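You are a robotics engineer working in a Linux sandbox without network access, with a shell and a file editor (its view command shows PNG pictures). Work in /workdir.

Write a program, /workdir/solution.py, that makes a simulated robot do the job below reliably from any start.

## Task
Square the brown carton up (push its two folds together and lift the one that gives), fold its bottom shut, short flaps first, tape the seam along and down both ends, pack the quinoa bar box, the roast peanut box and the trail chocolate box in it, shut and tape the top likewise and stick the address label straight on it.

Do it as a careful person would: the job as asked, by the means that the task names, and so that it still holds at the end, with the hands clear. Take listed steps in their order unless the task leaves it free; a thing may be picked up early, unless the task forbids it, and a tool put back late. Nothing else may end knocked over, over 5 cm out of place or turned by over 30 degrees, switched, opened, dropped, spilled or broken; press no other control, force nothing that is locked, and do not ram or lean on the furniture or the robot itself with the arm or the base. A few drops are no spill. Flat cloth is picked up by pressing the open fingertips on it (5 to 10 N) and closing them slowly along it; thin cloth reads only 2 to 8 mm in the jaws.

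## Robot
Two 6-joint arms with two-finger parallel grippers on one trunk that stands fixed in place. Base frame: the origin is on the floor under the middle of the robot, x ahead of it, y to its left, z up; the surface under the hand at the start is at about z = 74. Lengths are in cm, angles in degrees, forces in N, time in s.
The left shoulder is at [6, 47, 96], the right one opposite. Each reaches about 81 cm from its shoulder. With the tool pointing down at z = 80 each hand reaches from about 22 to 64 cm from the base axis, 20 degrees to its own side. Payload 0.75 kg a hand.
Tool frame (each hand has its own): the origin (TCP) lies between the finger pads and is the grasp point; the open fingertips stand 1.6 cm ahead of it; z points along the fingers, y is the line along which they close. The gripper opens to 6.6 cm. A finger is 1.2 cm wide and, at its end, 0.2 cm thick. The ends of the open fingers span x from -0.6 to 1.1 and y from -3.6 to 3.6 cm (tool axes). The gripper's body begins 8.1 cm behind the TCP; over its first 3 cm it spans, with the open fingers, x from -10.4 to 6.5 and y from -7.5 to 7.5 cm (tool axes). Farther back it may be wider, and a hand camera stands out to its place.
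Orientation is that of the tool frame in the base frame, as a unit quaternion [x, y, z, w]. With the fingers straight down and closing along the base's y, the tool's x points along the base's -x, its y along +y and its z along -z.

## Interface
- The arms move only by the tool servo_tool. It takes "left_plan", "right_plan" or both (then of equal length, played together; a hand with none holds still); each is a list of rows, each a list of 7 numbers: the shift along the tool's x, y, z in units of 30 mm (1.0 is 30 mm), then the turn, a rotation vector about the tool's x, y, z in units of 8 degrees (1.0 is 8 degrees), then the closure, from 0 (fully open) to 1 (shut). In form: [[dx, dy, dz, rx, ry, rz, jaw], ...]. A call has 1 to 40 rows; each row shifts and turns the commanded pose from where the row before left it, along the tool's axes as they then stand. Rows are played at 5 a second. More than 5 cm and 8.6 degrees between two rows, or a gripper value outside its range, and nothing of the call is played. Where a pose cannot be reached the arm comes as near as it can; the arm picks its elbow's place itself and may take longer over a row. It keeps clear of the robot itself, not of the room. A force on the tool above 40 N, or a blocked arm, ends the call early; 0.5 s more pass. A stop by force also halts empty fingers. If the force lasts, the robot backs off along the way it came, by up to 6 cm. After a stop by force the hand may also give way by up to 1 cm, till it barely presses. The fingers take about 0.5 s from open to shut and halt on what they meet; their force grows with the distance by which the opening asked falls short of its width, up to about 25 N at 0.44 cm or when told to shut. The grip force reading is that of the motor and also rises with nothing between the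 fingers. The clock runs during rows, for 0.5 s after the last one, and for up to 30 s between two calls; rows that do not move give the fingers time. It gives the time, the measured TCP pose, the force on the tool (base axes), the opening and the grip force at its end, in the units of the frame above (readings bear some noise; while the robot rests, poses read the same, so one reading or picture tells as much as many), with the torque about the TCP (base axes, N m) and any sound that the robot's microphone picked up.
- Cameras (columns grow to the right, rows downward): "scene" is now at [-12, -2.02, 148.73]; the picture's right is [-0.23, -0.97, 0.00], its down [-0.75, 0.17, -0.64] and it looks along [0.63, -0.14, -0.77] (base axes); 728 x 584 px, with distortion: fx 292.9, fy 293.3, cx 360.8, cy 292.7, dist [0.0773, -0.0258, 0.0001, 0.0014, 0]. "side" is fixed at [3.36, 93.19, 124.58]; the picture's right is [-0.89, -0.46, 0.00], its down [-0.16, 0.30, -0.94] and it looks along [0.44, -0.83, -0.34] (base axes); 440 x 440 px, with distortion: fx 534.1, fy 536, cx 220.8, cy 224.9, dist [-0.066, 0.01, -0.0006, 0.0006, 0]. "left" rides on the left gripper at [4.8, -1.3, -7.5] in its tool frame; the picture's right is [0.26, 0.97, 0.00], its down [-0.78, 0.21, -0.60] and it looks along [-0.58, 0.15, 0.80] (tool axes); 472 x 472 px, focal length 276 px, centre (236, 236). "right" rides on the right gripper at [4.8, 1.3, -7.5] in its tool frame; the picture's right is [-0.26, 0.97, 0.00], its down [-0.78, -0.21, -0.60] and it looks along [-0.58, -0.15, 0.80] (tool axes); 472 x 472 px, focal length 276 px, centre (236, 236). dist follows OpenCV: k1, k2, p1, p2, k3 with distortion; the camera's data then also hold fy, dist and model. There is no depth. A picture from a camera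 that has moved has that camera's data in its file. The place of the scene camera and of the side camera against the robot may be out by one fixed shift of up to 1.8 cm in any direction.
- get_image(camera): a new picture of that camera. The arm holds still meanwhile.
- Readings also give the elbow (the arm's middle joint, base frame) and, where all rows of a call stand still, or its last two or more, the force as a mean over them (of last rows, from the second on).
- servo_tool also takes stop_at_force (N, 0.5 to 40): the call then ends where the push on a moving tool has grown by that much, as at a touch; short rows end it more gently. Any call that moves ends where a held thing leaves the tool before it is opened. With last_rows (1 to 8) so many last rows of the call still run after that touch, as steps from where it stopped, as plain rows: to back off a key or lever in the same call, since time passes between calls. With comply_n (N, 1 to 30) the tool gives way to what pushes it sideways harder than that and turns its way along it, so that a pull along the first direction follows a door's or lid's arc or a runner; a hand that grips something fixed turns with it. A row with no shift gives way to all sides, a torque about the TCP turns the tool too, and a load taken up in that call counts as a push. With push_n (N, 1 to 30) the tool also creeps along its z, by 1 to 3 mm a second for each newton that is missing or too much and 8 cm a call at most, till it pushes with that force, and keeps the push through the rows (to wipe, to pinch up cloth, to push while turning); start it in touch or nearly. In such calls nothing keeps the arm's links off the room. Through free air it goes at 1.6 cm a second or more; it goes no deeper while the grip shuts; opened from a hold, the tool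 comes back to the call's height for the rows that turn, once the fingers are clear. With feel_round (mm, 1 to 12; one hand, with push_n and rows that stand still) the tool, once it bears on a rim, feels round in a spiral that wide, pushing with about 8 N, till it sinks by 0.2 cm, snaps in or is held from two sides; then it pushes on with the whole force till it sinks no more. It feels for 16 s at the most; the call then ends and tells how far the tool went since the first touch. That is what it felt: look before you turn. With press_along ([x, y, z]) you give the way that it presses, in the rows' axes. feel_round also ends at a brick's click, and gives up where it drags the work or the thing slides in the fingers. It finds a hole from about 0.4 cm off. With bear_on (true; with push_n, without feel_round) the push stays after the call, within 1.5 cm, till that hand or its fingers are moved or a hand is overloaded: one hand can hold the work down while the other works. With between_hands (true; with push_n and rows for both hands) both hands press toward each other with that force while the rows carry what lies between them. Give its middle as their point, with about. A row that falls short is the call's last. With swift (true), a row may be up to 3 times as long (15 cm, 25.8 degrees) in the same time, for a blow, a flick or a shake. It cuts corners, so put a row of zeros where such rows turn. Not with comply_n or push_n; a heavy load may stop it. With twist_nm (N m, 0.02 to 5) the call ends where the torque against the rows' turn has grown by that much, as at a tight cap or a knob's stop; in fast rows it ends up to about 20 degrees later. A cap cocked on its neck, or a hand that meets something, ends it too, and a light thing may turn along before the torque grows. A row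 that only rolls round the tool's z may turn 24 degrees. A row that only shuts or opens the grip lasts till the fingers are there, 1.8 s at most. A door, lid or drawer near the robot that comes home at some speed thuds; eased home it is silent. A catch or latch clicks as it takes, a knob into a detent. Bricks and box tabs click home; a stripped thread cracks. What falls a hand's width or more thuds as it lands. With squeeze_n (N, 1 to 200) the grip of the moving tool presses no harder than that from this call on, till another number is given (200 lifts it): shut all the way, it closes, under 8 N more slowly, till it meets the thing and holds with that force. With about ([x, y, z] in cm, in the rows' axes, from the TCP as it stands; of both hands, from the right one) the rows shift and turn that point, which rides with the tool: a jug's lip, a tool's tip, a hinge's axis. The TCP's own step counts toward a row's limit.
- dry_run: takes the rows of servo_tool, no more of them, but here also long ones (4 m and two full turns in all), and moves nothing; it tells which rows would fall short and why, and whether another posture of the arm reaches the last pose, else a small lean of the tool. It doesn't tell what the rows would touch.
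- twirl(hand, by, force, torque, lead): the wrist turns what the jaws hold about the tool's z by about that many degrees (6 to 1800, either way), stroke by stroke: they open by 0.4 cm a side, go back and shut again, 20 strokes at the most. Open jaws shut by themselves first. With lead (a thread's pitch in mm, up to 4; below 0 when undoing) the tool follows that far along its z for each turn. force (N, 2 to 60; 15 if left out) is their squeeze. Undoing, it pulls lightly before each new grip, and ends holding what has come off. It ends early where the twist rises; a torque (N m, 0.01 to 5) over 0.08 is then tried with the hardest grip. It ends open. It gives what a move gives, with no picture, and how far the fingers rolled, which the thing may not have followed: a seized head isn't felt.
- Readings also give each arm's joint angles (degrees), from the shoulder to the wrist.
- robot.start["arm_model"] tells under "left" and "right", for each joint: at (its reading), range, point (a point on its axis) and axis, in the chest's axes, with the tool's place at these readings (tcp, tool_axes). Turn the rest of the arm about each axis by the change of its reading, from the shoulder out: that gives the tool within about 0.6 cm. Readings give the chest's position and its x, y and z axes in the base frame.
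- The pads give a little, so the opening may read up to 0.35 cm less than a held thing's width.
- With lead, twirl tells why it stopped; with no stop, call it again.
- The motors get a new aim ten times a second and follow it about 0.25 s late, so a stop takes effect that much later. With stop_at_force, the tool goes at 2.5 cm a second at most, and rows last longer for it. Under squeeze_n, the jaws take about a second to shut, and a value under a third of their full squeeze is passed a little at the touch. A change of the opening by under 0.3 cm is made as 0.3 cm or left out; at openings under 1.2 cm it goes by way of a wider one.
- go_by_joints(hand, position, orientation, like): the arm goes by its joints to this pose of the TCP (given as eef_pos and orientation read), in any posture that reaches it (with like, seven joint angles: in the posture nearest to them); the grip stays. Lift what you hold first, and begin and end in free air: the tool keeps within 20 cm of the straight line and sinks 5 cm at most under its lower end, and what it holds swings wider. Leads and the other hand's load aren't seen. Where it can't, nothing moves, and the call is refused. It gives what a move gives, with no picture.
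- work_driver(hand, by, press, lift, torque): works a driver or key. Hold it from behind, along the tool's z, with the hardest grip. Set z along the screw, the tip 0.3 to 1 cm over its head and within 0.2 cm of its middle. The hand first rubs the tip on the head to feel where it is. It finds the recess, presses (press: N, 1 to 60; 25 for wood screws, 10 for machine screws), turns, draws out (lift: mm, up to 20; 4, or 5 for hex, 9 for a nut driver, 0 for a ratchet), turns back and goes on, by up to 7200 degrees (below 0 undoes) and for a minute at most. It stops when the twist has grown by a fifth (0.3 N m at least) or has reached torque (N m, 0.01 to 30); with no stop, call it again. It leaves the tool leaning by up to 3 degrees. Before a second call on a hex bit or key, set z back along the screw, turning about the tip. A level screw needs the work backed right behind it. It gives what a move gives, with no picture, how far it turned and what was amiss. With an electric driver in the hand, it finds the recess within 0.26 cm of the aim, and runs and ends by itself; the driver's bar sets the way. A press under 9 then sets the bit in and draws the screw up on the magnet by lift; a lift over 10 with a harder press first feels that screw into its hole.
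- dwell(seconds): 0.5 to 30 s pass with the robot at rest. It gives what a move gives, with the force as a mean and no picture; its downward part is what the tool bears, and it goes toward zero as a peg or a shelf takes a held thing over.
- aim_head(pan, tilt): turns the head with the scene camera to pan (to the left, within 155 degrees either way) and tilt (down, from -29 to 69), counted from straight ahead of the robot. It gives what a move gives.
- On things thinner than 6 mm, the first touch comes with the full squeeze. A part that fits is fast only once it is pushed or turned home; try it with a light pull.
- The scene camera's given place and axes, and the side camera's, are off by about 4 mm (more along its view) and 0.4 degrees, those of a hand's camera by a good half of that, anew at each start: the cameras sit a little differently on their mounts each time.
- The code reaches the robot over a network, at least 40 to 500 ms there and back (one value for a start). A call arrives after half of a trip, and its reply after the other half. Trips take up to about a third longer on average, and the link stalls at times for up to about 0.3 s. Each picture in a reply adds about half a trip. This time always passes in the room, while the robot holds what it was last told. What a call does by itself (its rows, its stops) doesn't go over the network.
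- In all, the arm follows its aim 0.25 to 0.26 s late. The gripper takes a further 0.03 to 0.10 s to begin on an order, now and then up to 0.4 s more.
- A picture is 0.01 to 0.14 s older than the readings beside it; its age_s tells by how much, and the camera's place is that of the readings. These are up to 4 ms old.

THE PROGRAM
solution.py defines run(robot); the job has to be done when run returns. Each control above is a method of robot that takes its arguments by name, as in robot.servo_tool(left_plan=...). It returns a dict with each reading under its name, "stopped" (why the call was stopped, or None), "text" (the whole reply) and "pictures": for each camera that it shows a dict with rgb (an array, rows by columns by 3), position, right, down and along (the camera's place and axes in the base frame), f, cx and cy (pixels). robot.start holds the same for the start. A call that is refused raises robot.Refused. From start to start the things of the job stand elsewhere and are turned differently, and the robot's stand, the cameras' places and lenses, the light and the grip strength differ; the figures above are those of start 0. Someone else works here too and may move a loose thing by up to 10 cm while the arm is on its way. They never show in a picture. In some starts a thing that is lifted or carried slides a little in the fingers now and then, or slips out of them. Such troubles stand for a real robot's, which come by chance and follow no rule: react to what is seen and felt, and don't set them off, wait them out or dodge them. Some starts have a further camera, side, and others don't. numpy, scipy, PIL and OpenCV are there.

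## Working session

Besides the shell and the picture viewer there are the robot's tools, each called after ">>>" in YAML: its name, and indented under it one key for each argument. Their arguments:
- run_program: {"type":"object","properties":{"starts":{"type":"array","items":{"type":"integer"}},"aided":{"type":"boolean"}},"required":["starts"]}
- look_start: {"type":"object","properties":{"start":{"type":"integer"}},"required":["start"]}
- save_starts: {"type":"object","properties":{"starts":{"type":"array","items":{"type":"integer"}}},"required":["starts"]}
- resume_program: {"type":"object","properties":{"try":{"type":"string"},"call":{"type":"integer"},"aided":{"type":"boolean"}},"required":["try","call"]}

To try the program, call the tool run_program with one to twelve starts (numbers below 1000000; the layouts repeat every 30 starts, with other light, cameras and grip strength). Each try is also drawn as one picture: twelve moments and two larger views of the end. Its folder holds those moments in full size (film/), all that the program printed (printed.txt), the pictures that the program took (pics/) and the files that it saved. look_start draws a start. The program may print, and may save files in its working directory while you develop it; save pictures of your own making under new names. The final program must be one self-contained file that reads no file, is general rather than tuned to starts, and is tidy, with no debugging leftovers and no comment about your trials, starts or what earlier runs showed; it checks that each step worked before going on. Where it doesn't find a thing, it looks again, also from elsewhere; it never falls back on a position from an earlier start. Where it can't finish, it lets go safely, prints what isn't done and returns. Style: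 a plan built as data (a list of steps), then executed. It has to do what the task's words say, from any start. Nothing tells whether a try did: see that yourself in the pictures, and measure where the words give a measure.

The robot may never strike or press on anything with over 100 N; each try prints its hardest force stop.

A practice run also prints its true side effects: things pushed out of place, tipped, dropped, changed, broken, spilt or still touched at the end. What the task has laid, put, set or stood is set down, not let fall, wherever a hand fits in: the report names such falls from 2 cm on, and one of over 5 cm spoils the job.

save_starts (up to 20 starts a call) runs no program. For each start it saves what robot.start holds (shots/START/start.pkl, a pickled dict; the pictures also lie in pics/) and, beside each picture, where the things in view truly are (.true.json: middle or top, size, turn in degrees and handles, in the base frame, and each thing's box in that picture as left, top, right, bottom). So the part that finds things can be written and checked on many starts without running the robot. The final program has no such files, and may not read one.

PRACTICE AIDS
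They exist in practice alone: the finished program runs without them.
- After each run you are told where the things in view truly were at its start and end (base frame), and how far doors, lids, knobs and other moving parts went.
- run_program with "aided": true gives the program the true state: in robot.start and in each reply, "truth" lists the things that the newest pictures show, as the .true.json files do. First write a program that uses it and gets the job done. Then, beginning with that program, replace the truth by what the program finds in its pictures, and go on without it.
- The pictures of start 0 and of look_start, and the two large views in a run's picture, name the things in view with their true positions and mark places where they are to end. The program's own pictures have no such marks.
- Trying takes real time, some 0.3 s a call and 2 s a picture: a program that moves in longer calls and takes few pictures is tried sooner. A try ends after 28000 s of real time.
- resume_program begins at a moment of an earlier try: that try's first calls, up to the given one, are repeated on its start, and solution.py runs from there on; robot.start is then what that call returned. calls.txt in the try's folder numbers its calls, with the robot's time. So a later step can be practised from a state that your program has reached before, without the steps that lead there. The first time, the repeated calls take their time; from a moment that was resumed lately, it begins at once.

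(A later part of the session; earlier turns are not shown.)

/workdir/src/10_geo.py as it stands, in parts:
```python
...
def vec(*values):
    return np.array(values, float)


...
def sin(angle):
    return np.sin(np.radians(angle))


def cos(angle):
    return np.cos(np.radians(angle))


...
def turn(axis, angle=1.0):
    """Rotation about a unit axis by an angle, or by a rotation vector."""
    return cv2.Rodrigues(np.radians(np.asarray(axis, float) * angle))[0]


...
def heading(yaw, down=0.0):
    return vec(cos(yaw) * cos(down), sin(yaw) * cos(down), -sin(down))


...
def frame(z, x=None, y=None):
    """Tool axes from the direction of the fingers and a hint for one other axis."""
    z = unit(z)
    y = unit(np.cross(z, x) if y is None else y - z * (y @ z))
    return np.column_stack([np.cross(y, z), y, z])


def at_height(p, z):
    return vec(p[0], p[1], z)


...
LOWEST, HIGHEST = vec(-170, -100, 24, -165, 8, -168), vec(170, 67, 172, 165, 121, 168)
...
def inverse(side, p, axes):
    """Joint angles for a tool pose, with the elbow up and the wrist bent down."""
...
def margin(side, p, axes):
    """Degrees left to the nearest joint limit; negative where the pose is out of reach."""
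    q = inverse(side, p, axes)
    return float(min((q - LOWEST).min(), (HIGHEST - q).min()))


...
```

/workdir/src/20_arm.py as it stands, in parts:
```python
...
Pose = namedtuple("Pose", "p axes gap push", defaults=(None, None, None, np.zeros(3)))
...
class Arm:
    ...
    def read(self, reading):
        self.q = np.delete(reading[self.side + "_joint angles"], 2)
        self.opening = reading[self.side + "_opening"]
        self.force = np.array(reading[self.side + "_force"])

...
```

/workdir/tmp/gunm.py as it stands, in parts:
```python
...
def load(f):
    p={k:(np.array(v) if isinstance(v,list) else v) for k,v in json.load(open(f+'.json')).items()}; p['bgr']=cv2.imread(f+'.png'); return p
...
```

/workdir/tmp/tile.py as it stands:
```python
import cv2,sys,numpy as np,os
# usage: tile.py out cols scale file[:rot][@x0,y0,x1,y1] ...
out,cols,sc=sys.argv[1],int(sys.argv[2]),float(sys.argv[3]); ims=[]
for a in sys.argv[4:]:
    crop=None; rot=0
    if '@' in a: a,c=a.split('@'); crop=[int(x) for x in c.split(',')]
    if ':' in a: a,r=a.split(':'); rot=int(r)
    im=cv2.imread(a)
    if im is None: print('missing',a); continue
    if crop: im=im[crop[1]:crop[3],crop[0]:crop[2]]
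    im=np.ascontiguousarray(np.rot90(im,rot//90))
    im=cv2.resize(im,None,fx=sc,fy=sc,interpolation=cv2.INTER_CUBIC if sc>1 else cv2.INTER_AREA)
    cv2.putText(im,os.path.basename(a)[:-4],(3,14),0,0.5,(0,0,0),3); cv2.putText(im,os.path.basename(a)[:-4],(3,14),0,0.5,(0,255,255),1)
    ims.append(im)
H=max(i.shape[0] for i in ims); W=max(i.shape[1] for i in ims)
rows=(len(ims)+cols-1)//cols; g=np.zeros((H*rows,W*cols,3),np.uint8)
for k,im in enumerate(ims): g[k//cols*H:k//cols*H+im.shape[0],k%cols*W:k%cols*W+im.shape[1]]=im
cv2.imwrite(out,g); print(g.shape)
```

```bash
cd /workdir && cat exp/f3.py exp/truth.py src/dev_pre.py src/dev_post.py tmp/mk.py tmp/fake.py
```

```text
def gs(job, tag):
    job.look(None, tag); T = job.robot.T; c = T['brown carton']; g = T['red tape gun']; r = job.right; P = r.pose
    A = frame(heading(0, 55), y=Y); G = P.axes @ A.T
    print('#%d' % job.robot.n, tag, c['centre'], c['yaw'], c['tilt'], [T[k + ' bottom flap']['now'] for k in ('front', 'back')], 'gun', G.T @ (g['centre'] - P.p), G.T @ (g['handles'][0] - P.p), 'o', r.opening, 'lag', r.goal.p + r.goal.axes @ r.lever - P.p - P.axes @ r.lever, r.force.round(), 'L', job.left.lag, job.left.force.round())
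def dev(job):
    body, left, right = job.body, job.left, job.right
    rim, yaw = job.standing(); t = heading(yaw); top = rim + Z * 0.4; lf = heading(yaw - 90); R = 1.2; H = 11.35
    ax = frame(-lf * cos(22) - Z * sin(22), x=-Z)
    def hold(y, up=0.0, f=0): return tip_pose(top + t * 2 + lf * y + Z * (0.6 + up), ax, OPEN, -Z * f)
    body.go(left, *job.route(left, hold(-2.5, 6), 99))
    body.go(left, hold(-2.5, 3, 4), hold(-2.5, 0, 8), hold(-2.5, 0, 13), step=0.7); gs(job, 'held')
    G = lambda s, z, lean, n=Z, f=0: job.rolling(top + t * s + Z * z, t, lean, -n * f)
    body.go(right, G(-H - R - 2.5, 3, 0), G(-H - R - 2, -5.5, 0), step=1.5)
    body.go(right, G(-H - R, -5.5, 0), G(-H - R, -5.5, 0, -t, 4), step=0.5); gs(job, 'wall')
    def bend(s, a, lean, f): n = Z * cos(a) + t * sin(a); return G(s + R * sin(a), R * cos(a), lean, n, f)
    body.go(right, bend(-H, -90, 0, 4), bend(-H, -60, 0, 4), bend(-H, -30, 3, 5), bend(-H, 0, 6, 7), G(-7, R, 10, Z, 8), step=0.7, free=False); gs(job, 'top0'); job.look(left)
    body.go(left, hold(-2.5, 0, 0), hold(-2.5, 1), hold(4.3, 1), hold(4.3, 0), hold(4.3, 0, 13), step=1.0, free=False); gs(job, 'aside')
    body.go(right, G(4, R, 15, Z, 8), step=0.8, free=False); gs(job, 'top1'); job.look(left)
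    body.go(right, bend(H, 0, 30, 8), bend(H, 30, 50, 6), bend(H, 60, 70, 5), bend(H, 90, 85, 5), G(H + R, -5.5, 85, t, 5), step=0.7, swing=4, free=False); gs(job, 'down')
    body.go(right, G(H + R, -5.5, 45, t, 5), G(H + R + 0.8, -5.5, 30, t, 5), step=0.7, swing=4, free=False); gs(job, 'cut')
    body.go(right, G(H + R + 4, -5.5, 30), G(H + R + 4, 8, 20), step=1, free=False); gs(job, 'off')
    body.go(left, hold(4.3, 4), hold(12, 10), free=False); gs(job, 'end'); job.look(left)
def _blk(t): return Block(vec(*t['centre']), t['yaw'], vec(*t['size']))
def survey(s):
    T = s.robot.T; q = T['quinoa bar box']['centre']; p = T['roast peanut box']['centre']
    s.corner = vec(32.5 if q[0] > 39 else 27, 35.5 if p[1] > 7 else 25.5, TABLE); L = _blk(T['address label'])
    s.things['label'] = L; s.things['feeder'] = Block(L.middle + heading(L.yaw + 90) * 2.6 - Z * 3.8, L.yaw, vec(12, 11.8, 7.5))
    s.things['gun'] = _blk(next(v for k, v in T.items() if 'gun' in k))
def find_boxes(s):
    s.look()
    for k in BOXES: s.things[k] = _blk(s.robot.T[k])
def refine_box(s, name, arm): s.look(arm); s.things[name] = _blk(s.robot.T[name]); return True
def find_flat(s):
    s.look(); c = s.robot.T['brown carton']; print('flat', c['centre'], c['yaw']); return at_height(c['centre'], TABLE) - 11 * heading(c['yaw']), c['yaw']
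Job.take_stock, Job.find_boxes, Job.refine_box, Job.find_flat = survey, find_boxes, refine_box, find_flat
if 'FAKE' in globals(): solve_errors = lambda v: (np.zeros((3, 12)), 999, 999)
def true_carton(s):
    T = s.robot.T; c = T['brown carton']; L = heading(c['yaw']); d = vec(*T['inside']['top']) - c['centre']; d -= L * (d @ L)
    W = turn(L, -np.degrees(np.arctan2(4.5, 7.6))) @ unit(d); B = np.cross(L, W)
    k = np.argmax(abs(vec(W[2], B[2]))); W, B = (Z * np.sign(W[2]), np.cross(L, Z * np.sign(W[2]))) if k == 0 else (np.cross(Z * np.sign(B[2]), L), Z * np.sign(B[2]))
    return Carton(c['centre'] + W * 7.67 + L * 7.5 * cos(wall(s)), np.column_stack([L, W, B]))
def find_carton(s):
    s.look()
    if 'FAKE' not in globals() or not hasattr(s, 'carton'): s.carton = true_carton(s)
    return s.carton
Job.find_carton = find_carton
def wall(s):
    F = s.robot.fresh
    return next((v for v in [F[k]['now'] if k != 'back wall' else 180 - F[k]['now'] for k in ('left wall', 'right wall', 'back wall') if k in F]), s.robot.T['left wall']['now'])

# ---------------------------------------------------------------- DEV
import sys, pickle, base64, traceback, zlib
np.set_printoptions(precision=1, suppress=True, linewidth=170)
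class Proxy:
    def __init__(s, r, n=0):
        s.r, s.n, s.start, s.Refused, s.T, s.log, s.views, s.snaps, s.fresh, s.step = r, n, r.start, r.Refused, {}, [], [], {}, {}, ''
        s.note(r.start)
    def note(s, r):
        s.fresh = {t['name'].replace('brown carton ', ''): t for t in r.get('truth', [])}; s.T.update(s.fresh)
    def __getattr__(s, k):
        def f(**kw):
            s.n += 1; r = getattr(s.r, k)(**kw); s.note(r)
            if k != 'get_image':
                s.log.append(dict(n=s.n, k=k, aim={a.side: a.aim for a in s.arms}, goal={a.side: tuple(a.goal) for a in s.arms}, r={a: b for a, b in r.items() if a not in ('pictures', 'truth')}))
                x = [l for l in r.get('text', '').split('\n') if l and not l.startswith(('left', 'right', 'chest', 'head', 'time', 'stop', 'truth'))]
                if x: print('   #%d' % s.n, ' '.join(x)[:200])
            return r
        return f
    def save(s): pickle.dump(dict(log=s.log, views=s.views, snaps=s.snaps), open('log.pkl', 'wb'))

_look = Job.look
def look(s, arm=None, tag=''):
    v = _look(s, arm); r = s.robot; name = '%03d%s%s.png' % (r.n, 's' if arm is None else arm.side[0], tag)
    cv2.imwrite(name, v.rgb[:, :, ::-1])
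    r.views.append(dict(name=name, step=getattr(r, 'step', ''), origin=v.origin, axes=v.axes, matrix=v.matrix, dist=v.dist, truth=r.fresh, side=arm and arm.side,
                        q={a.side: a.q + a.zero for a in s.body.arms}, gap={a.side: a.opening for a in s.body.arms}, world=plain(s.__dict__)))
    return v
Job.look = look
def plain(d):
    f = lambda v: (type(v).__name__, *map(f, v)) if hasattr(v, '_fields') else {k: f(x) for k, x in v.items()} if isinstance(v, dict) else v
    return {k: f(v) for k, v in d.items() if k not in ('robot', 'body', 'left', 'right', 'survey')}
def unplain(d):
    f = lambda v: globals()[v[0]](*map(f, v[1:])) if isinstance(v, tuple) and v and isinstance(v[0], str) and v[0][0].isupper() else {k: f(x) for k, x in v.items()} if isinstance(v, dict) else v
    return {k: f(v) for k, v in d.items()}
def snap(s, name):
    r = s.robot; r.snaps[name] = dict(n=r.n, job=plain(s.__dict__), arms=[plain(a.__dict__) for a in s.body.arms], T=dict(r.T), reading=r.log[-1]['r'] if r.log else SNAP and SNAP['reading'])
def arms(s):
    return ' '.join('%s tip%s lag%s F%s' % (a.side[0].upper(), a.tip, a.lag, a.force.round()) for a in s.body.arms)
def stat(s, tag, more=True):
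    s.look(None, tag); T = s.robot.T; c = T['brown carton']
    print('#%d' % s.robot.n, tag, c['centre'], c['yaw'], c['tilt'], {k.replace(' flap', '').replace(' bottom', 'B').replace(' top', 'T'): v['now'] for k, v in T.items() if 'now' in v and abs(v['now']) > 2.5 and k not in ('back wall', 'right wall')}, arms(s) if more else '')
def run(robot):
    if SNAP:
        robot.start = {**SNAP['reading'], **robot.start}
    r = Proxy(robot, SNAP['n'] if SNAP else 0); job = Job(r); r.arms = job.body.arms
    if SNAP:
        job.__dict__.update(unplain(SNAP['job'])); r.T = {**SNAP['T'], **r.T}
        for a, d in zip(job.body.arms, SNAP['arms']): a.__dict__.update(unplain(d))
    try:
        dev(job)
    except Exception:
        tb = traceback.extract_tb(sys.exc_info()[2]); print('>> #%d' % r.n, repr(sys.exc_info()[1]), [(f.name, f.lineno) for f in tb[3:]], tb[-1].line[:150], arms(job))
    snap(job, 'end'); r.save(); print('end at call', r.n)
def do(job, *steps):
    for st in steps:
        st = st if isinstance(st, tuple) else (st,); name = '_'.join(str(x).split()[0] for x in st if not isinstance(x, np.ndarray)); snap(job, name); job.robot.step = name; print('--', name, 'from call', job.robot.n)
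        getattr(job, st[0])(*st[1:])
# mk.py exp [run snapshot]: development build -> solution.py, then the kinematic check
import sys,pickle,glob,base64,zlib,subprocess
src=''.join(open(f).read() for f in sorted(glob.glob('src/[0-8]*.py')))+open('src/dev_pre.py').read()
if len(sys.argv)>3:
    S=pickle.load(open(f'runs/{sys.argv[2]}/log.pkl','rb'))['snaps'][sys.argv[3]]; print('resume',sys.argv[2],'call',S['n'])
    src+=f'SNAP=pickle.loads(zlib.decompress(base64.b64decode({base64.b64encode(zlib.compress(pickle.dumps(S)))!r})))\n'
else: src+='SNAP=None\n'
open('solution.py','w').write(src+open('src/dev_post.py').read()+open('exp/truth.py').read()+open(f'exp/{sys.argv[1]}.py').read())
# kinematic stand-in: fake.py [start]
import sys,pickle,numpy as np,os,io,contextlib,json,glob
from scipy.spatial.transform import Rotation as Rot
G={'FAKE':True}; exec(open('solution.py').read(),G)
class F:
    class Refused(Exception): pass
    def __init__(s,r):
        s.start=dict(r); s.r=dict(r); s.c={}; s.d={}
        for i,h in enumerate(('left','right')):
            q=np.delete(r[h+'_joint angles'],2); s.d[h]=G['SNAP']['arms'][i]['drift'] if G['SNAP'] else np.zeros(6); s.c[h]=G['SNAP']['arms'][i]['aim'] if G['SNAP'] else G['forward'](h,q-G['sag'](q))
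    def servo_tool(s,**k):
        for h in('left','right'):
            for row in k.get(h+'_plan',[]):
                p,R=s.c[h]; row=np.array(row)
                if not k.get('swift') and(np.linalg.norm(row[:3])*3>5 or np.linalg.norm(row[3:6])*8>8.6): print('!! long row',row)
                s.c[h]=p+R@row[:3]*3,R@Rot.from_rotvec(np.radians(row[3:6]*8)).as_matrix(); q=G['inverse'](h,*s.c[h]); q=q+G['sag'](q)
                old=np.delete(s.r[h+'_joint angles'],2); q=np.clip(old,q-G['FRICTION'],q+G['FRICTION'])
                if abs(q-old).max()>30: print('!! jump',h,old.round(),q.round())
                s.r[h+'_joint angles']=list(np.insert(q,2,0)); s.r[h+'_opening']=6.6*(1-row[6])
        s.r['stopped']=None; return dict(s.r)
    def get_image(s,camera): return dict(pictures={camera:dict(rgb=np.zeros((8,8,3),np.uint8),f=1,cx=1,cy=1,position=[0,0,0],right=[1,0,0],down=[0,1,0],along=[0,0,1])})
    def dwell(s,**k): return dict(s.r)
    aim_head=dwell
if G['SNAP']: r=dict(G['SNAP']['reading'],text='')
else:
    s=sys.argv[1]; r=pickle.load(open(f'shots/{s}/start.pkl','rb')); r['text']=''; r['truth']=[t for f in glob.glob(f'shots/{s}/pics/*.true.json') for t in json.load(open(f))['things']]
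os.makedirs('/tmp/fk',exist_ok=True); os.chdir('/tmp/fk')
o=io.StringIO()
with contextlib.redirect_stdout(o): G['run'](F(r))
o=o.getvalue(); print(o[o.index('>>'):] if '>>' in o else '\n'.join(l for l in o.split('\n') if l.startswith('!!')) or 'kinematics ok')
```

```bash
cd /workdir && cat tmp/k3.py tmp/gunm.py; cat src/30_cal.py; python3 - <<'E'
import pickle,json,glob
S=pickle.load(open('runs/034_start3/log.pkl','rb'))['snaps']['end']
print(S['job']); print(S['arms'][1]['lever'])
for k,v in S['T'].items(): print(k,v)
E
```

```text
exec(''.join(open(f).read() for f in ('src/10_geo.py','src/20_arm.py','src/35_room.py')))
np.set_printoptions(precision=0,suppress=True,linewidth=170)
def gun(roller,t,g,flip=1,al=55):
    u=-Z*cos(g)-t*sin(g); w=np.cross(Z,t); v=np.cross(w,u)
    return Pose(roller-18.45*u+3.25*v-1.0*w,frame(u*cos(al)-w*sin(al),y=v*flip),0)
for cx,cy in ((42.5,-6.5),(42.5,-12),(42.5,-16.5),(37,-16.5),(37,-20)):
  for top in (92,85):
    print('centre',cx,cy,'top',top)
    for psi in (120,135,150,165,180):
        t=heading(psi); c=vec(cx,cy,top); out=[]
        for name,p,gs in (('first',[c-t*12.55-Z*5.5,c-t*12.55],range(-90,20,5)),('top',[c-t*11+Z*1.2,c+t*11+Z*1.2],range(-40,100,5)),('last',[c+t*12.55,c+t*12.55-Z*5.5],range(30,130,5))):
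            ok=[g for g in gs if min(margin('right',*gun(x,t,g)[:2]) for x in p)>2]
            out.append(f'{name} {ok[0]}..{ok[-1]}' if ok else name+' none')
        print('  ',psi,*out,inverse('right',*gun(c,t,10)[:2]))
import sys; sys.path.insert(0,'/workdir/exp'); sys.path.insert(0,'/workdir/tmp')
from lib0 import *
import json
from cal import moved
def load(f):
    p={k:(np.array(v) if isinstance(v,list) else v) for k,v in json.load(open(f+'.json')).items()}; p['bgr']=cv2.imread(f+'.png'); return p
u=heading(15); v=np.cross(Z,u); c=V(51.3,-49.6,0); s=22
ims=[]
for f,z in(('015',79.4),('017',79.4),('015',74.3)):
    p=load(f'/workdir/runs/003_start3/pics/{f}_right')
    p=moved(p,V(0,-.4,0,1.7,.2,-.8),p['position']+V(4.8,-1.3,-7.5))
    Vv,U=np.meshgrid(np.arange(8,-8,-1/s),np.arange(-17,18,1/s),indexing='ij')
    uv=project(p,c+U[...,None]*u+Vv[...,None]*v+Z*z).astype(np.float32)
    im=cv2.remap(p['bgr'],uv[...,0],uv[...,1],cv2.INTER_CUBIC)
    for a in range(-16,18,2): cv2.line(im,((a+17)*s,0),((a+17)*s,999),(255,255,0) if a==0 else (200,200,200),1); cv2.putText(im,str(a),((a+17)*s,12),0,.4,(0,0,0))
    for a in range(-6,8,2): cv2.line(im,(0,(8-a)*s),(999,(8-a)*s),(255,255,0) if a==0 else (200,200,200),1); cv2.putText(im,str(a),(0,(8-a)*s),0,.4,(0,0,0))
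    ims.append(im)
cv2.imwrite('/workdir/tmp/a.png',np.vstack(ims))

# ---------------------------------------------------------------- cameras

class View:
    """A picture with its camera's pose."""

    def __init__(self, picture, arm=None):
        self.rgb, self.arm, self.q = picture["rgb"], arm, None if arm is None else arm.q
        self.matrix = np.array([[picture["f"], 0, picture["cx"] - 0.5],
                                [0, picture.get("fy", picture["f"]), picture["cy"] - 0.5], [0, 0, 1]])
        self.dist = np.array(picture.get("dist", [0] * 5), float)
        axes = np.column_stack([picture[k] for k in ("right", "down", "along")])
        self.given = np.array(picture["position"], float), Rotation.from_matrix(axes).as_matrix()
        self.origin, self.axes = self.given

    def correct(self, mount, zero=None):
        """Set the true pose from the errors of the camera's mount and of the joints that carry it."""
        origin, axes = self.given
        origin, axes = origin + axes @ mount[:3], axes @ turn(mount[3:])
        if self.arm is not None:
            (p0, axes0), (p1, axes1) = forward(self.arm.side, self.q), forward(self.arm.side, self.q + zero)
            origin, axes = p1 + axes1 @ axes0.T @ (origin - p0), axes1 @ axes0.T @ axes
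        self.origin, self.axes = origin, axes
        return self

    def project(self, points):
        local = (np.asarray(points, float) - self.origin) @ self.axes
        x, y = np.moveaxis(local[..., :2] / np.maximum(local[..., 2:], 0.3), -1, 0).clip(-2.0, 2.0)
        k1, k2, p1, p2, _ = self.dist
        r = np.minimum(x * x + y * y, 2.6)
        gain = 1 + k1 * r + k2 * r * r
        bent = np.stack([x * gain + 2 * p1 * x * y + p2 * (r + 2 * x * x),
                         y * gain + 2 * p2 * x * y + p1 * (r + 2 * y * y)], -1)
        return bent * np.diag(self.matrix)[:2] + self.matrix[:2, 2]

    def sights(self, pixels):
        """Unit rays through pixels, in the camera's axes."""
        flat = cv2.undistortPoints(np.asarray(pixels, float).reshape(-1, 1, 2), self.matrix, self.dist)[:, 0]
        return unit(np.c_[flat, np.ones(len(flat))])

    def on_plane(self, pixels, z):
        rays = self.sights(pixels) @ self.axes.T
        return self.origin + rays * (z - self.origin[2]) / rays[:, 2:]


def match_views(views):
    """Pairs of rays from two views that see the same spot: view numbers and rays in camera axes."""
    sift, matcher, found, pairs = cv2.SIFT_create(2000, contrastThreshold=0.015), cv2.BFMatcher(), [], []
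    for view in views:
        spots, looks = sift.detectAndCompute(cv2.cvtColor(view.rgb, cv2.COLOR_RGB2GRAY), None)
        found.append((view.sights([np.subtract(spot.pt, 0.25) for spot in spots]), looks))
    for i, j in zip(*np.triu_indices(len(views), 1)):
        best = matcher.knnMatch(found[i][1], found[j][1], k=2)
        good = np.array([(m.queryIdx, m.trainIdx) for m, n in best if m.distance < 0.75 * n.distance], int)
        if len(good) < 12:
            continue
        a, b = found[i][0][good[:, 0]], found[j][0][good[:, 1]]
        plane = unit(np.cross(views[j].origin - views[i].origin, a @ views[i].axes.T))
        keep = (abs((plane * (b @ views[j].axes.T)).sum(1)) < 0.16) & (np.linalg.norm(a - b, axis=1) > 0.02)
        a, b = a[keep], b[keep]
        if len(a) < 12:
            continue
        keep = cv2.findEssentialMat(a[:, :2] / a[:, 2:], b[:, :2] / b[:, 2:], np.eye(3), cv2.RANSAC, 0.999, 0.004)[1]
        if keep is not None and keep.sum() >= 10:
            keep = np.flatnonzero(keep)
            keep = keep[::len(keep) // 100 + 1]
            pairs.append(np.c_[np.tile([i, j], (len(keep), 1)), a[keep], b[keep]])
    if not pairs:
        raise Trouble("the cameras see nothing in common")
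    pairs = np.vstack(pairs)
    return pairs[:, 0].astype(int), pairs[:, 1].astype(int), pairs[:, 2:5], pairs[:, 5:]


def solve_errors(views):
    """Joint zeros and camera mounts that make all views agree: rows for left, right and the scene camera."""
    first, second, a, b = match_views(views)
    joints, mount = [0.6, 0.6, 0.6, 2.0, 2.0, 2.0], [0.2, 0.2, 0.35, 0.2, 0.2, 0.2]
    spread = np.array([mount + joints, mount + joints, [1.2, 1.2, 1.2, 0.4, 0.4, 0.4] + [1e-6] * 6])

    def misses(x):
        errors = x.reshape(3, 12) * spread
        for view in views:
            row = errors[2 if view.arm is None else int(view.arm.side == "right")]
            view.correct(row[:6], row[6:])
        origins, axes = np.array([v.origin for v in views]), np.array([v.axes for v in views])
        base = unit(origins[second] - origins[first])
        u, v = np.einsum("kij,kj->ki", axes[first], a), np.einsum("kij,kj->ki", axes[second], b)
        nu, nv = np.cross(base, u), np.cross(base, v)
        return 280 * (nu * v).sum(1) / np.sqrt((nu * nu).sum(1) + (nv * nv).sum(1) + 1e-4)

    x = np.zeros(36)
    for scale in (20, 6, 2, 0.8, 0.5):
        weight = 0.6 / (1 + (misses(x) / scale) ** 2)
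        x = least_squares(lambda y: np.r_[misses(y) * weight, y], x, max_nfev=4).x
    return x.reshape(3, 12) * spread, int((abs(misses(x)) < 0.7).sum()), len(a)

{'head': array([ 0.49289462,  0.63187292,  0.15247267, -0.05208978,  0.34316054,
        0.10865576]), 'things': {'label': ('Block', array([62.7,  4.5, 81.5]), -84.0, array([ 7.6, 11.4,  0. ])), 'feeder': ('Block', array([65.28575693,  4.771774  , 77.7       ]), -84.0, array([12. , 11.8,  7.5])), 'gun': ('Block', array([ 51.3, -49.6,  76.9]), 15.0, array([30.7, 12.5,  5.8])), 'roast peanut box': ('Block', array([36.9, 26.8, 76. ]), -90.0, array([7.5, 5.2, 4. ])), 'quinoa bar box': ('Block', array([46.2, 27. , 75.9]), -90.0, array([9. , 4.8, 3.8])), 'trail chocolate box': ('Block', array([56.5, 27. , 75.5]), -90, array([10. ,  4.5,  3. ])), 'carton': ('Block', array([ 41.58176741, -12.47415182,  86.6       ]), -18.0, array([23., 16., 25.]))}, 'corner': array([32.5, 35.5, 74. ]), 'carton': ('Carton', array([ 41.58176741, -12.47415182,  86.6       ]), array([[ 0.95105652,  0.30901699,  0.        ],
       [-0.30901699,  0.95105652,  0.        ],
       [-0.        , -0.        ,  1.        ]]))}
[-15.68693165  -3.25         9.76333321]
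brown carton {'name': 'brown carton', 'centre': [39.0, -19.7, 86.6], 'size': [22.0, 10.1, 0.4], 'yaw': -18.0, 'tilt': 90, 'foot_top_z': [81.6, 91.7]}
quinoa bar box {'name': 'quinoa bar box', 'centre': [46.2, 27.0, 75.9], 'size': [9.0, 4.8, 3.8], 'yaw': -90.0, 'tilt': 0, 'foot_top_z': [74.0, 77.8]}
inside {'name': 'brown carton inside', 'top': [41.4, -12.4, 91.1], 'size': [20.8, 13.8], 'yaw': -18.0}
roast peanut box {'name': 'roast peanut box', 'centre': [36.9, 26.8, 76.0], 'size': [7.5, 5.2, 4.0], 'yaw': -90.0, 'tilt': 0, 'foot_top_z': [74.0, 78.0]}
trail chocolate box {'name': 'trail chocolate box', 'centre': [56.0, 27.2, 75.5], 'size': [10.0, 4.5, 3.0], 'yaw': -90.0, 'tilt': 0, 'foot_top_z': [74.0, 77.0]}
address label {'name': 'address label', 'centre': [62.7, 4.5, 81.5], 'size': [7.6, 11.4, 0.0], 'yaw': -84.0, 'tilt': 0, 'foot_top_z': [81.4, 81.6]}
back wall {'name': 'brown carton back wall', 'centre': [44.2, -5.3, 86.6], 'moves': 'turns', 'axis': [0.0, 0.0, 1.0], 'pivot': [54.6, -8.9, 86.6], 'now': 91.7, 'shut_open': [90.0, 0.0]}
back bottom flap {'name': 'brown carton back bottom flap', 'centre': [43.3, -8.2, 94.0], 'handles': [[45.9, -11.6, 95.8]], 'moves': 'turns', 'axis': [0.95, -0.32, 0.0], 'pivot': [44.2, -5.3, 91.7], 'now': 53.1, 'shut_open': [90.0, 0.0]}
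right bottom flap {'name': 'brown carton right bottom flap', 'centre': [48.6, -14.7, 91.4], 'handles': [[45.0, -16.0, 91.5]], 'moves': 'turns', 'axis': [-0.34, -0.94, 0.0], 'pivot': [52.2, -16.0, 91.3], 'now': 88.4, 'shut_open': [90.0, 0.0]}
back top flap {'name': 'brown carton back top flap', 'centre': [44.2, -5.3, 77.8], 'handles': [[44.2, -5.3, 74.8]], 'moves': 'turns', 'axis': [-0.95, 0.32, 0.0], 'pivot': [44.2, -5.3, 81.6], 'now': 0.1, 'shut_open': [90.0, 0.0]}
red tape gun {'name': 'red tape gun', 'centre': [56.6, -17.0, 119.0], 'size': [30.7, 12.5, 5.8], 'yaw': -18.0, 'tilt': 90, 'foot_top_z': [102.7, 135.2], 'handles': [[53.4, -16.0, 127.8]]}
front bottom flap {'name': 'brown carton front bottom flap', 'centre': [39.9, -16.8, 94.0], 'handles': [[37.3, -13.4, 95.8]], 'moves': 'turns', 'axis': [-0.95, 0.32, 0.0], 'pivot': [39.0, -19.7, 91.7], 'now': 53.1, 'shut_open': [90.0, 0.0]}
left wall {'name': 'brown carton left wall', 'centre': [31.0, -8.9, 86.6], 'moves': 'turns', 'axis': [0.0, 0.0, 1.0], 'pivot': [33.7, -2.0, 86.6], 'now': 88.3, 'shut_open': [90.0, 0.0]}
left bottom flap {'name': 'brown carton left bottom flap', 'centre': [34.6, -10.2, 91.4], 'handles': [[38.2, -9.0, 91.4]], 'moves': 'turns', 'axis': [0.34, 0.94, 0.0], 'pivot': [31.0, -8.9, 91.3], 'now': 89.0, 'shut_open': [90.0, 0.0]}
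front top flap {'name': 'brown carton front top flap', 'centre': [39.0, -19.6, 77.8], 'handles': [[39.0, -19.5, 74.8]], 'moves': 'turns', 'axis': [0.95, -0.32, 0.0], 'pivot': [39.0, -19.7, 81.6], 'now': 1.9, 'shut_open': [90.0, 0.0]}
left top flap {'name': 'brown carton left top flap', 'centre': [31.0, -8.9, 78.2], 'handles': [[31.0, -8.9, 75.2]], 'moves': 'turns', 'axis': [-0.34, -0.94, 0.0], 'pivot': [31.0, -8.9, 82.0], 'now': -0.0, 'shut_open': [90.0, 0.0]}
label feeder {'name': 'label feeder', 'centre': [65.3, 4.8, 77.7], 'size': [12.0, 11.8, 7.5], 'yaw': -84.0, 'tilt': 0, 'foot_top_z': [74.0, 81.5]}
woven napkin {'name': 'woven napkin', 'centre': [77.8, 27.3, 76.8], 'corners': [[70.9, 30.9, 77.7], [75.7, 16.9, 76.8], [88.4, 23.1, 74.0], [82.2, 33.3, 78.4]], 'top_z': 82.0, 'own_corners': [[82.8, 24.4, 76.5], [74.3, 29.8, 74.0], [72.9, 20.5, 74.0], [86.9, 22.5, 74.0]], 'lies_open': 0.23}
right wall {'name': 'brown carton right wall', 'centre': [52.2, -16.0, 86.6], 'moves': 'turns', 'axis': [0.0, 0.0, 1.0], 'pivot': [49.5, -23.0, 86.6], 'now': 88.3, 'shut_open': [90.0, 0.0]}
right top flap {'name': 'brown carton right top flap', 'centre': [52.2, -16.1, 78.2], 'handles': [[52.2, -16.1, 75.2]], 'moves': 'turns', 'axis': [0.34, 0.94, 0.0], 'pivot': [52.2, -16.0, 82.0], 'now': -0.0, 'shut_open': [90.0, 0.0]}
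teal t-shirt {'name': 'teal t-shirt', 'centre': [82.4, -75.3, 77.2], 'corners': [[70.7, -80.0, 74.8], [78.0, -85.2, 74.2], [92.4, -68.2, 74.3], [87.5, -65.2, 74.4]], 'top_z': 85.1, 'own_corners': [[82.0, -67.4, 74.1], [82.8, -74.6, 74.1], [72.6, -80.2, 74.1], [90.1, -69.8, 74.1]], 'lies_open': 0.2, 'neck': [80.2, -83.7, 74.5]}
leaflet {'name': 'leaflet', 'centre': [83.0, -26.5, 87.3], 'size': [42.0, 19.3, 26.5], 'yaw': -87.0, 'tilt': 0, 'foot_top_z': [74.0, 100.5]}
```

```bash
cd /workdir && ls runs/034_start3 runs/034_start3/* | head -80; ls shots/3/pics
```

```text
runs/034_start3/139s.png
runs/034_start3/142sfolded.png
runs/034_start3/145slet.png
runs/034_start3/147s.png
runs/034_start3/151spinched.png
runs/034_start3/156sswung.png
runs/034_start3/157s.png
runs/034_start3/160sfolded.png
runs/034_start3/163slet.png
runs/034_start3/169sgun.png
runs/034_start3/170s.png
runs/034_start3/173sover.png
runs/034_start3/174r.png
runs/034_start3/calls.txt
runs/034_start3/film.png
runs/034_start3/log.pkl
runs/034_start3/printed.txt
runs/034_start3/solution.py

runs/034_start3:
139s.png
142sfolded.png
145slet.png
147s.png
151spinched.png
156sswung.png
157s.png
160sfolded.png
163slet.png
169sgun.png
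170s.png
173sover.png
174r.png
calls.txt
film
film.png
log.pkl
pics
printed.txt
solution.py

runs/034_start3/film:
00_294s.png
01_294s.png
02_306s.png
03_321s.png
04_326s.png
05_336s.png
06_350s.png
07_361s.png
08_376s.png
09_392s.png
10_401s.png
11_401s.png

runs/034_start3/pics:
172_scene.json
172_scene.png
173_scene.json
173_scene.png
176_scene.json
176_scene.png
179_scene.json
179_scene.png
181_scene.json
181_scene.png
185_scene.json
185_scene.png
190_scene.json
190_scene.png
191_scene.json
191_scene.png
194_scene.json
194_scene.png
197_scene.json
197_scene.png
203_scene.json
203_scene.png
204_scene.json
204_scene.png
000_left.json
000_left.png
000_left.true.json
000_right.json
000_right.png
000_right.true.json
000_scene.json
000_scene.png
000_scene.true.json
000_side.json
000_side.png
000_side.true.json
```

```bash
cd /workdir && python3 tmp/tile.py tmp/a.png 2 1.2 runs/034_start3/173sover.png runs/034_start3/film/11_401s.png; cat > tmp/k4.py <<'E'
exec(''.join(open(f).read() for f in ('src/10_geo.py','src/20_arm.py','src/35_room.py')))
np.set_printoptions(precision=0,suppress=True,linewidth=170)
lever=vec(-15.69,-3.25,9.76)
def rolling(roller,way,lean):
    f=-Z*cos(lean)-way*sin(lean); side=np.cross(Z,way)
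    axes=frame(f*cos(55)-side*sin(55),y=np.cross(side,f)); return Pose(roller-axes@lever,axes,0)
t=heading(162); top=vec(41.4,-12.4,92)
for s,z,l in ((-15,3,0),(-14.5,-5.5,0),(-12.5,0,0),(-11,1.2,6),(-7,1.2,10),(4,1.2,15),(11.35,1.2,30),(12,1,50),(12.4,.6,70),(12.55,0,85),(12.55,-5.5,85),(12.55,-5.5,45),(16.5,-5.5,30),(16.5,8,20)):
    P=rolling(top+t*s+Z*z,t,l); print(s,z,l,P.p,inverse('right',*P[:2]),round(margin('right',*P[:2])))
E
python3 tmp/k4.py; python3 tmp/k3.py
```

```text
(701, 1748, 3)
-15 3 0 [ 59. -17. 113.] [ 17.  32.  46.  46.  71. 122.] 22
-14.5 -5.5 0 [ 59. -17. 105.] [ 17.  29.  66.  52.  59. 107.] 38
-12.5 0 0 [ 57. -16. 110.] [ 18.  25.  63.  48.  63. 115.] 39
-11 1.2 6 [ 53. -15. 112.] [ 22.  17.  72.  46.  56. 112.] 48
-7 1.2 10 [ 48. -14. 112.] [ 28.   8.  85.  44.  47. 111.] 39
4 1.2 15 [ 36. -10. 112.] [ 45.  -7. 104.  27.  31. 129.] 23
11.35 1.2 30 [ 25.  -6. 111.] [  73.  -13.  114.  -43.   26. -165.] 3
12 1 50 [ 19.  -4. 107.] [  91.   -6.  120.  -82.   44. -134.] 34
12.4 0.6 70 [ 14.  -3. 102.] [ 102.    7.  122.  -98.   62. -124.] 44
12.55 0 85 [13. -2. 97.] [ 106.   21.  122. -106.   75. -121.] 46
12.55 -5.5 85 [13. -2. 91.] [ 106.   30.  122. -108.   78. -112.] 37
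12.55 -5.5 45 [ 20.  -4. 102.] [  88.   -3.  126.  -92.   38. -117.] 30
16.5 -5.5 30 [ 20.  -4. 104.] [  83.   -8.  123.  -72.   28. -129.] 20
16.5 8 20 [ 23.  -5. 118.] [ 73. -14.  99. -20.  40. 179.] -11
centre 42.5 -6.5 top 92
   120 first -90..15 top -40..30 last 30..30 [  57.   10.   85.  -42.   43. -138.]
   135 first -80..10 top -40..90 last 30..75 [  52.    7.   89.  -23.   31. -165.]
   150 first -30..15 top -30..95 last 30..105 [ 46.   6.  90.  12.  29. 154.]
   165 first 0..15 top -5..95 last 30..120 [ 41.   9.  87.  38.  39. 120.]
   180 first 10..15 top 10..65 last 45..120 [ 36.  13.  80.  49.  53. 103.]
centre 42.5 -6.5 top 85
   120 first -85..15 top -40..40 last 30..35 [  57.   13.   95.  -54.   35. -123.]
   135 first -65..5 top -40..80 last 30..70 [  52.   10.   99.  -35.   20. -150.]
   150 first -35..15 top -40..95 last 30..90 [ 46.   9. 100.  20.  17. 145.]
   165 first -10..15 top -10..95 last 30..105 [ 41.  11.  97.  51.  30. 105.]
   180 first 5..15 top 5..60 last 40..105 [36. 16. 90. 57. 46. 89.]
centre 42.5 -12 top 92
   120 first -90..15 top -40..60 last 30..50 [  53.    2.   96.  -41.   38. -140.]
   135 first -75..15 top -40..95 last 30..95 [  47.   -1.   99.  -15.   28. -174.]
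   150 first -35..15 top -35..95 last 30..115 [ 40.  -1.  98.  23.  29. 140.]
   165 first -5..15 top -10..95 last 35..120 [ 34.   2.  95.  44.  42. 111.]
   180 first 5..15 top 5..70 last 30..115 [30.  8. 88. 52. 57. 95.]
centre 42.5 -12 top 85
   120 first -85..15 top -40..65 last 30..55 [  53.    5.  106.  -55.   30. -123.]
   135 first -65..10 top -40..95 last 30..80 [  47.    2.  109.  -27.   15. -161.]
   150 first -40..15 top -40..95 last 30..100 [ 40.   3. 108.  38.  18. 124.]
   165 first -15..15 top -15..95 last 30..105 [ 34.   5. 105.  57.  33.  94.]
   180 first 0..15 top 0..70 last 30..105 [30. 10. 98. 60. 50. 82.]
centre 42.5 -16.5 top 92
   120 first -90..5 top -40..90 last 30..75 [  48.   -5.  103.  -38.   35. -145.]
   135 first -75..15 top -40..95 last 30..105 [ 41.  -7. 105.  -5.  26. 174.]
   150 first -35..15 top -40..95 last 30..115 [ 34.  -6. 104.  31.  31. 129.]
   165 first -10..15 top -10..45 last 35..120 [ 28.  -2. 100.  48.  45. 104.]
   180 first 5..15 top 0..85 last 30..110 [24.  4. 93. 54. 61. 90.]
centre 42.5 -16.5 top 85
   120 first -85..0 top -40..80 last 30..70 [  48.   -1.  113.  -54.   25. -126.]
   135 first -65..10 top -40..95 last 30..90 [  41.   -3.  115.  -11.   13. -180.]
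   150 first -40..15 top -40..95 last 30..105 [ 34.  -2. 114.  49.  21. 109.]
   165 first -15..15 top -20..50 last 30..105 [ 28.   1. 110.  61.  38.  88.]
   180 first -5..15 top -5..80 last 30..100 [ 24.   7. 103.  61.  54.  77.]
centre 37 -16.5 top 92
   120 first -90..15 top -40..90 last 30..75 [  56.  -11.  110.  -45.   39. -135.]
   135 first -90..15 top -40..95 last 30..105 [  48.  -14.  113.  -19.   27. -170.]
   150 first -60..15 top -40..95 last 30..115 [ 40. -14. 113.  23.  28. 140.]
   165 first -25..15 top -30..95 last 30..120 [ 33. -11. 110.  46.  41. 108.]
   180 first -10..15 top -10..70 last 30..115 [ 28.  -6. 104.  54.  57.  91.]
centre 37 -16.5 top 85
   120 first -90..15 top -40..80 last 30..70 [  56.   -8.  120.  -60.   31. -116.]
   135 first -75..10 top -40..95 last 30..90 [  48.  -10.  123.  -35.   15. -152.]
   150 first -55..15 top -40..95 last 30..100 [ 40. -10. 123.  41.  16. 120.]
   165 first -35..15 top -40..95 last 30..105 [ 33.  -7. 120.  61.  33.  89.]
   180 first -15..15 top -20..65 last 40..100 [ 28.  -2. 114.  63.  50.  77.]
centre 37 -20 top 92
   120 first -90..5 top -40..95 last 30..90 [  52.  -16.  115.  -41.   37. -140.]
   135 first -85..15 top -40..95 last 30..110 [ 43. -19. 117.  -9.  27. 179.]
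   150 first -60..15 top -40..95 last 30..120 [ 34. -18. 116.  31.  31. 130.]
   165 first -30..15 top -30..95 last 30..120 [ 27. -14. 113.  50.  46. 102.]
   180 first -10..15 top -15..80 last 30..110 [ 22.  -8. 107.  55.  61.  87.]
centre 37 -20 top 85
   120 first -90..0 top -40..90 last 30..80 [  52.  -13.  125.  -58.   28. -120.]
   135 first -75..15 top -40..95 last 30..95 [  43.  -15.  128.  -19.   13. -170.]
   150 first -55..15 top -40..95 last 30..105 [ 34. -14. 127.  50.  20. 108.]
   165 first -35..15 top -40..95 last 30..105 [ 27. -10. 123.  63.  38.  85.]
   180 first -15..15 top -20..75 last 40..100 [ 22.  -5. 117.  63.  54.  74.]
```

View /workdir/tmp/a.png

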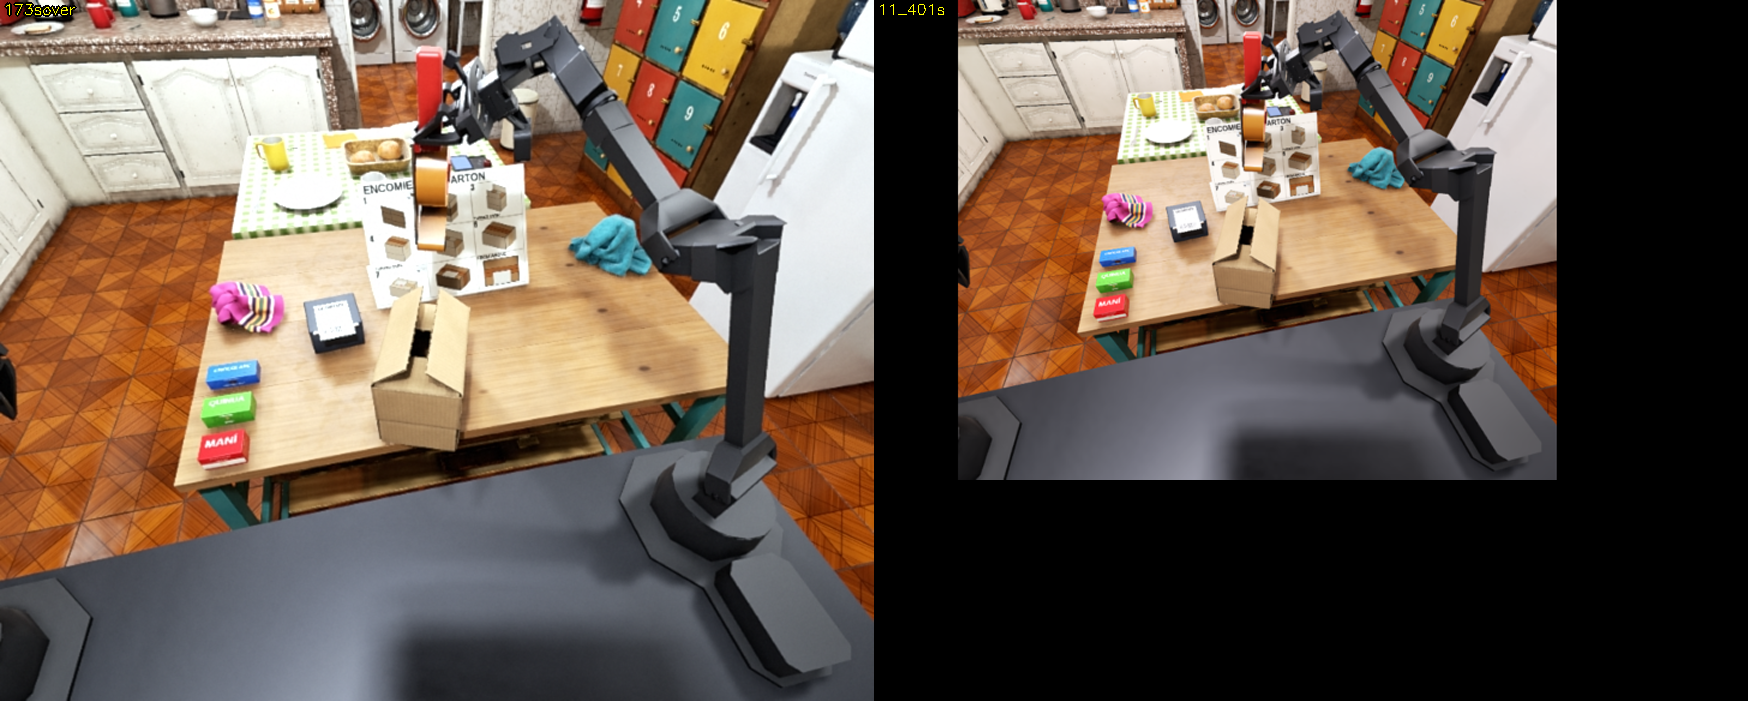

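```bash
cd /workdir && cat > tmp/k5.py <<'E'
exec(''.join(open(f).read() for f in ('src/10_geo.py','src/20_arm.py','src/35_room.py')))
import json,glob,pickle
np.set_printoptions(precision=0,suppress=True,linewidth=200)
r=pickle.load(open('shots/0/start.pkl','rb')); print([j['range'] for j in r['arm_model']['right']['joints']] if 'joints' in r['arm_model']['right'] else r['arm_model']['right'])
for s in range(12):
    T={t['name']:t for f in glob.glob(f'shots/{s}/pics/*.true.json') for t in json.load(open(f))['things']}
    g=next(v for k,v in T.items() if 'gun' in k); h=vec(*g['handles'][0]); c=vec(*g['centre']); yaw=g['yaw']
    if (h-c)@heading(yaw)>0: yaw+=180
    A=turn(Z,yaw); p=at_height(c+A@vec(-4.3,-1.8,0),75.9)
    print(s,c,yaw,*[f"p{pt}:{inverse('right',p,frame(heading(yaw,pt),y=-A[:,1]))[[0,2,3,4,5]]}" for pt in (40,55,75,90)])
E
python3 tmp/k5.py
```

```text
{'at': [25.23, -3.97, 0.0, 95.44, 0.01, 89.37, 25.02], 'range': [[-175.0, 175.0], [-104.0, 70.0], [0.0, 0.0], [2.0, 178.0], [-175.0, 175.0], [-105.0, 126.0], [-175.0, 175.0]], 'point': [[6.0, -47.0, -4.81], [6.0, -47.0, 0.0], [6.0, -47.0, 0.0], [9.5, -45.35, 30.34], [27.58, -36.83, 29.83], [36.63, -32.57, 29.57], [36.49, -32.64, 19.1]], 'axis': [[0.0, 0.0, 1.0], [-0.4262, 0.9046, 0.0], [0.0, 0.0, 0.0], [-0.4262, 0.9046, 0.0], [0.9043, 0.4261, -0.0257], [-0.4262, 0.9046, 0.0002], [-0.0133, -0.006, -0.9999]], 'slides': [False, False, False, False, False, False, False], 'tcp': [36.37, -32.69, 9.6], 'tool_axes': [[-0.9999, -0.0027, 0.0126], [-0.0028, 1.0, -0.006], [-0.0126, -0.006, -0.9999]]}Traceback (most recent call last):
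  File "/workdir/tmp/k5.py", line 7, in <module>
    g=next(v for k,v in T.items() if 'gun' in k); h=vec(*g['handles'][0]); c=vec(*g['centre']); yaw=g['yaw']
StopIteration
```

```bash
cd /workdir && sed -i "s/    g=next(v for k,v in T.items() if 'gun' in k); h=/    g=next((v for k,v in T.items() if 'gun' in k),None)\n    if g is None: print(s,'no gun'); continue\n    h=/; s/^r=pickle.*//" tmp/k5.py && python3 tmp/k5.py
```

```text
0 no gun
1 [ 59. -70.  77.] 14.0 p40:[-41.  94.  84.  39.  55.] p55:[-37.  88.  52.  34.  88.] p75:[-32.  75.  15.  47. 126.] p90:[-28.  59.   0.  65. 138.]
2 no gun
3 [ 51. -50.  77.] 15.0 p40:[-19. 133. 137.  39.  12.] p55:[-15. 128. 112.  18.  41.] p75:[-11. 115.  16.  23. 140.] p90:[ -7. 104.   0.  43. 158.]
4 no gun
5 [ 56. -69.  77.] -6.0 p40:[-36. 113. 128.  29.  28.] p55:[-33. 106.  72.  16.  86.] p75:[-29.  91.  10.  35. 149.] p90:[-27.  75.   0.  58. 159.]
6 no gun
7 no gun
8 no gun
9 [ 49. -63.  77.] 3.0 p40:[-38. 130. 126.  39.  17.] p55:[-34. 124.  98.  20.  50.] p75:[-28. 113.  18.  26. 133.] p90:[-25. 101.   0.  44. 152.]
10 no gun
11 [ 55. -57.  77.] 6.0 p40:[-24. 124. 136.  33.  19.] p55:[-21. 117.  95.  15.  62.] p75:[-17. 103.  12.  29. 147.] p90:[-15.  90.   0.  50. 159.]
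```

```bash
cd /workdir && cat > tmp/k6.py <<'E'
exec(''.join(open(f).read() for f in ('src/10_geo.py','src/20_arm.py','src/35_room.py')))
np.set_printoptions(precision=0,suppress=True,linewidth=170)
def gun(roller,t,g,flip=1,al=55):
    u=-Z*cos(g)-t*sin(g); w=np.cross(Z,t); v=np.cross(w,u)
    return Pose(roller-18.45*u+3.25*v-1.0*w,frame(u*cos(al)-w*sin(al),y=v*flip),0)
def path(c,t,l0,l1,l2):
    return [(c-t*14.5-Z*5.5,l0),(c-t*12.55-Z*5.5,l0),(c-t*12.55,l0),(c-t*11+Z*1.2,(l0+l1)/2),(c-t*6+Z*1.2,l1),(c+Z*1.2,l1),(c+t*5+Z*1.2,l1),(c+t*11+Z*1.2,(2*l1+l2)/3),(c+t*12.2+Z*.8,(l1+2*l2)/3),(c+t*12.55,l2),(c+t*12.55-Z*5.5,l2),(c+t*12.55-Z*5.5,35)]
for flip in (-1,1):
 for cx,cy in ((42.5,-6.5),(42.5,-12),(42.5,-18),(37,-16.5),(37,-22)):
  for top in (92,85):
    out=[]
    for psi in (90,105,120,135,150,165,180):
        t=heading(psi); c=vec(cx,cy,top); ok=[]
        for l0 in (-75,-60,-45,-30,-15,0,10):
            Q=np.array([inverse('right',*gun(p,t,l,flip)[:2]) for p,l in path(c,t,l0,10,70)])
            m=min((Q-LOWEST).min(),(HIGHEST-Q).min())
            if m>1 and abs(np.diff(Q,axis=0)).max()<100: ok.append(l0)
        out.append(f'{psi}:{ok[0] if ok else "--"}')
    print(flip,cx,cy,top,*out)
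t=heading(162); c=vec(41.4,-12.4,92)
for p,l in path(c,t,0,10,70): print(inverse('right',*gun(p,t,l,-1)[:2]))
E
python3 tmp/k6.py
```

```text
-1 42.5 -6.5 92 90:-- 105:-- 120:-- 135:-75 150:-30 165:0 180:--
-1 42.5 -6.5 85 90:-- 105:-- 120:-- 135:-60 150:-30 165:-- 180:--
-1 42.5 -12 92 90:-- 105:-- 120:-- 135:-75 150:-30 165:0 180:--
-1 42.5 -12 85 90:-- 105:-- 120:-- 135:-60 150:-30 165:-- 180:--
-1 42.5 -18 92 90:-- 105:-- 120:-75 135:-60 150:-30 165:0 180:--
-1 42.5 -18 85 90:-- 105:-- 120:-45 135:-60 150:-- 165:-- 180:--
-1 37 -16.5 92 90:-- 105:-- 120:-75 135:-75 150:-45 165:-15 180:--
-1 37 -16.5 85 90:-- 105:-- 120:-15 135:-75 150:-45 165:-- 180:--
-1 37 -22 92 90:-- 105:-- 120:-75 135:-75 150:-45 165:-30 180:--
-1 37 -22 85 90:-- 105:-- 120:-30 135:-60 150:-- 165:-- 180:--
1 42.5 -6.5 92 90:-- 105:-- 120:-- 135:-- 150:-- 165:-- 180:--
1 42.5 -6.5 85 90:-- 105:-- 120:-- 135:-- 150:-- 165:-- 180:--
1 42.5 -12 92 90:-- 105:-- 120:-- 135:-- 150:-- 165:-- 180:--
1 42.5 -12 85 90:-- 105:-- 120:-- 135:-- 150:-- 165:-- 180:--
1 42.5 -18 92 90:-- 105:-- 120:-- 135:-- 150:-- 165:-- 180:--
1 42.5 -18 85 90:-- 105:-- 120:-- 135:-- 150:-- 165:-- 180:--
1 37 -16.5 92 90:-- 105:-- 120:-- 135:-- 150:-- 165:-- 180:--
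1 37 -16.5 85 90:-- 105:-- 120:-- 135:-- 150:-- 165:-- 180:--
1 37 -22 92 90:-- 105:-- 120:-- 135:-- 150:-- 165:-- 180:--
1 37 -22 85 90:-- 105:-- 120:-- 135:-- 150:-- 165:-- 180:--
[ 17.  29.  66.  52.  59. -73.]
[ 18.  26.  72.  53.  56. -74.]
[ 18.  25.  62.  48.  63. -65.]
[ 21.  18.  71.  46.  57. -67.]
[ 29.   6.  87.  43.  46. -68.]
[ 36.  -1.  96.  39.  40. -62.]
[ 43.  -6. 102.  33.  35. -53.]
[ 72. -13. 114. -42.  26.  13.]
[ 91.  -6. 120. -83.  44.  46.]
[102.   8. 122. -99.  63.  57.]
[ 102.   16.  125. -104.   65.   68.]
[ 80.  -7. 124. -81.  27.  55.]
```

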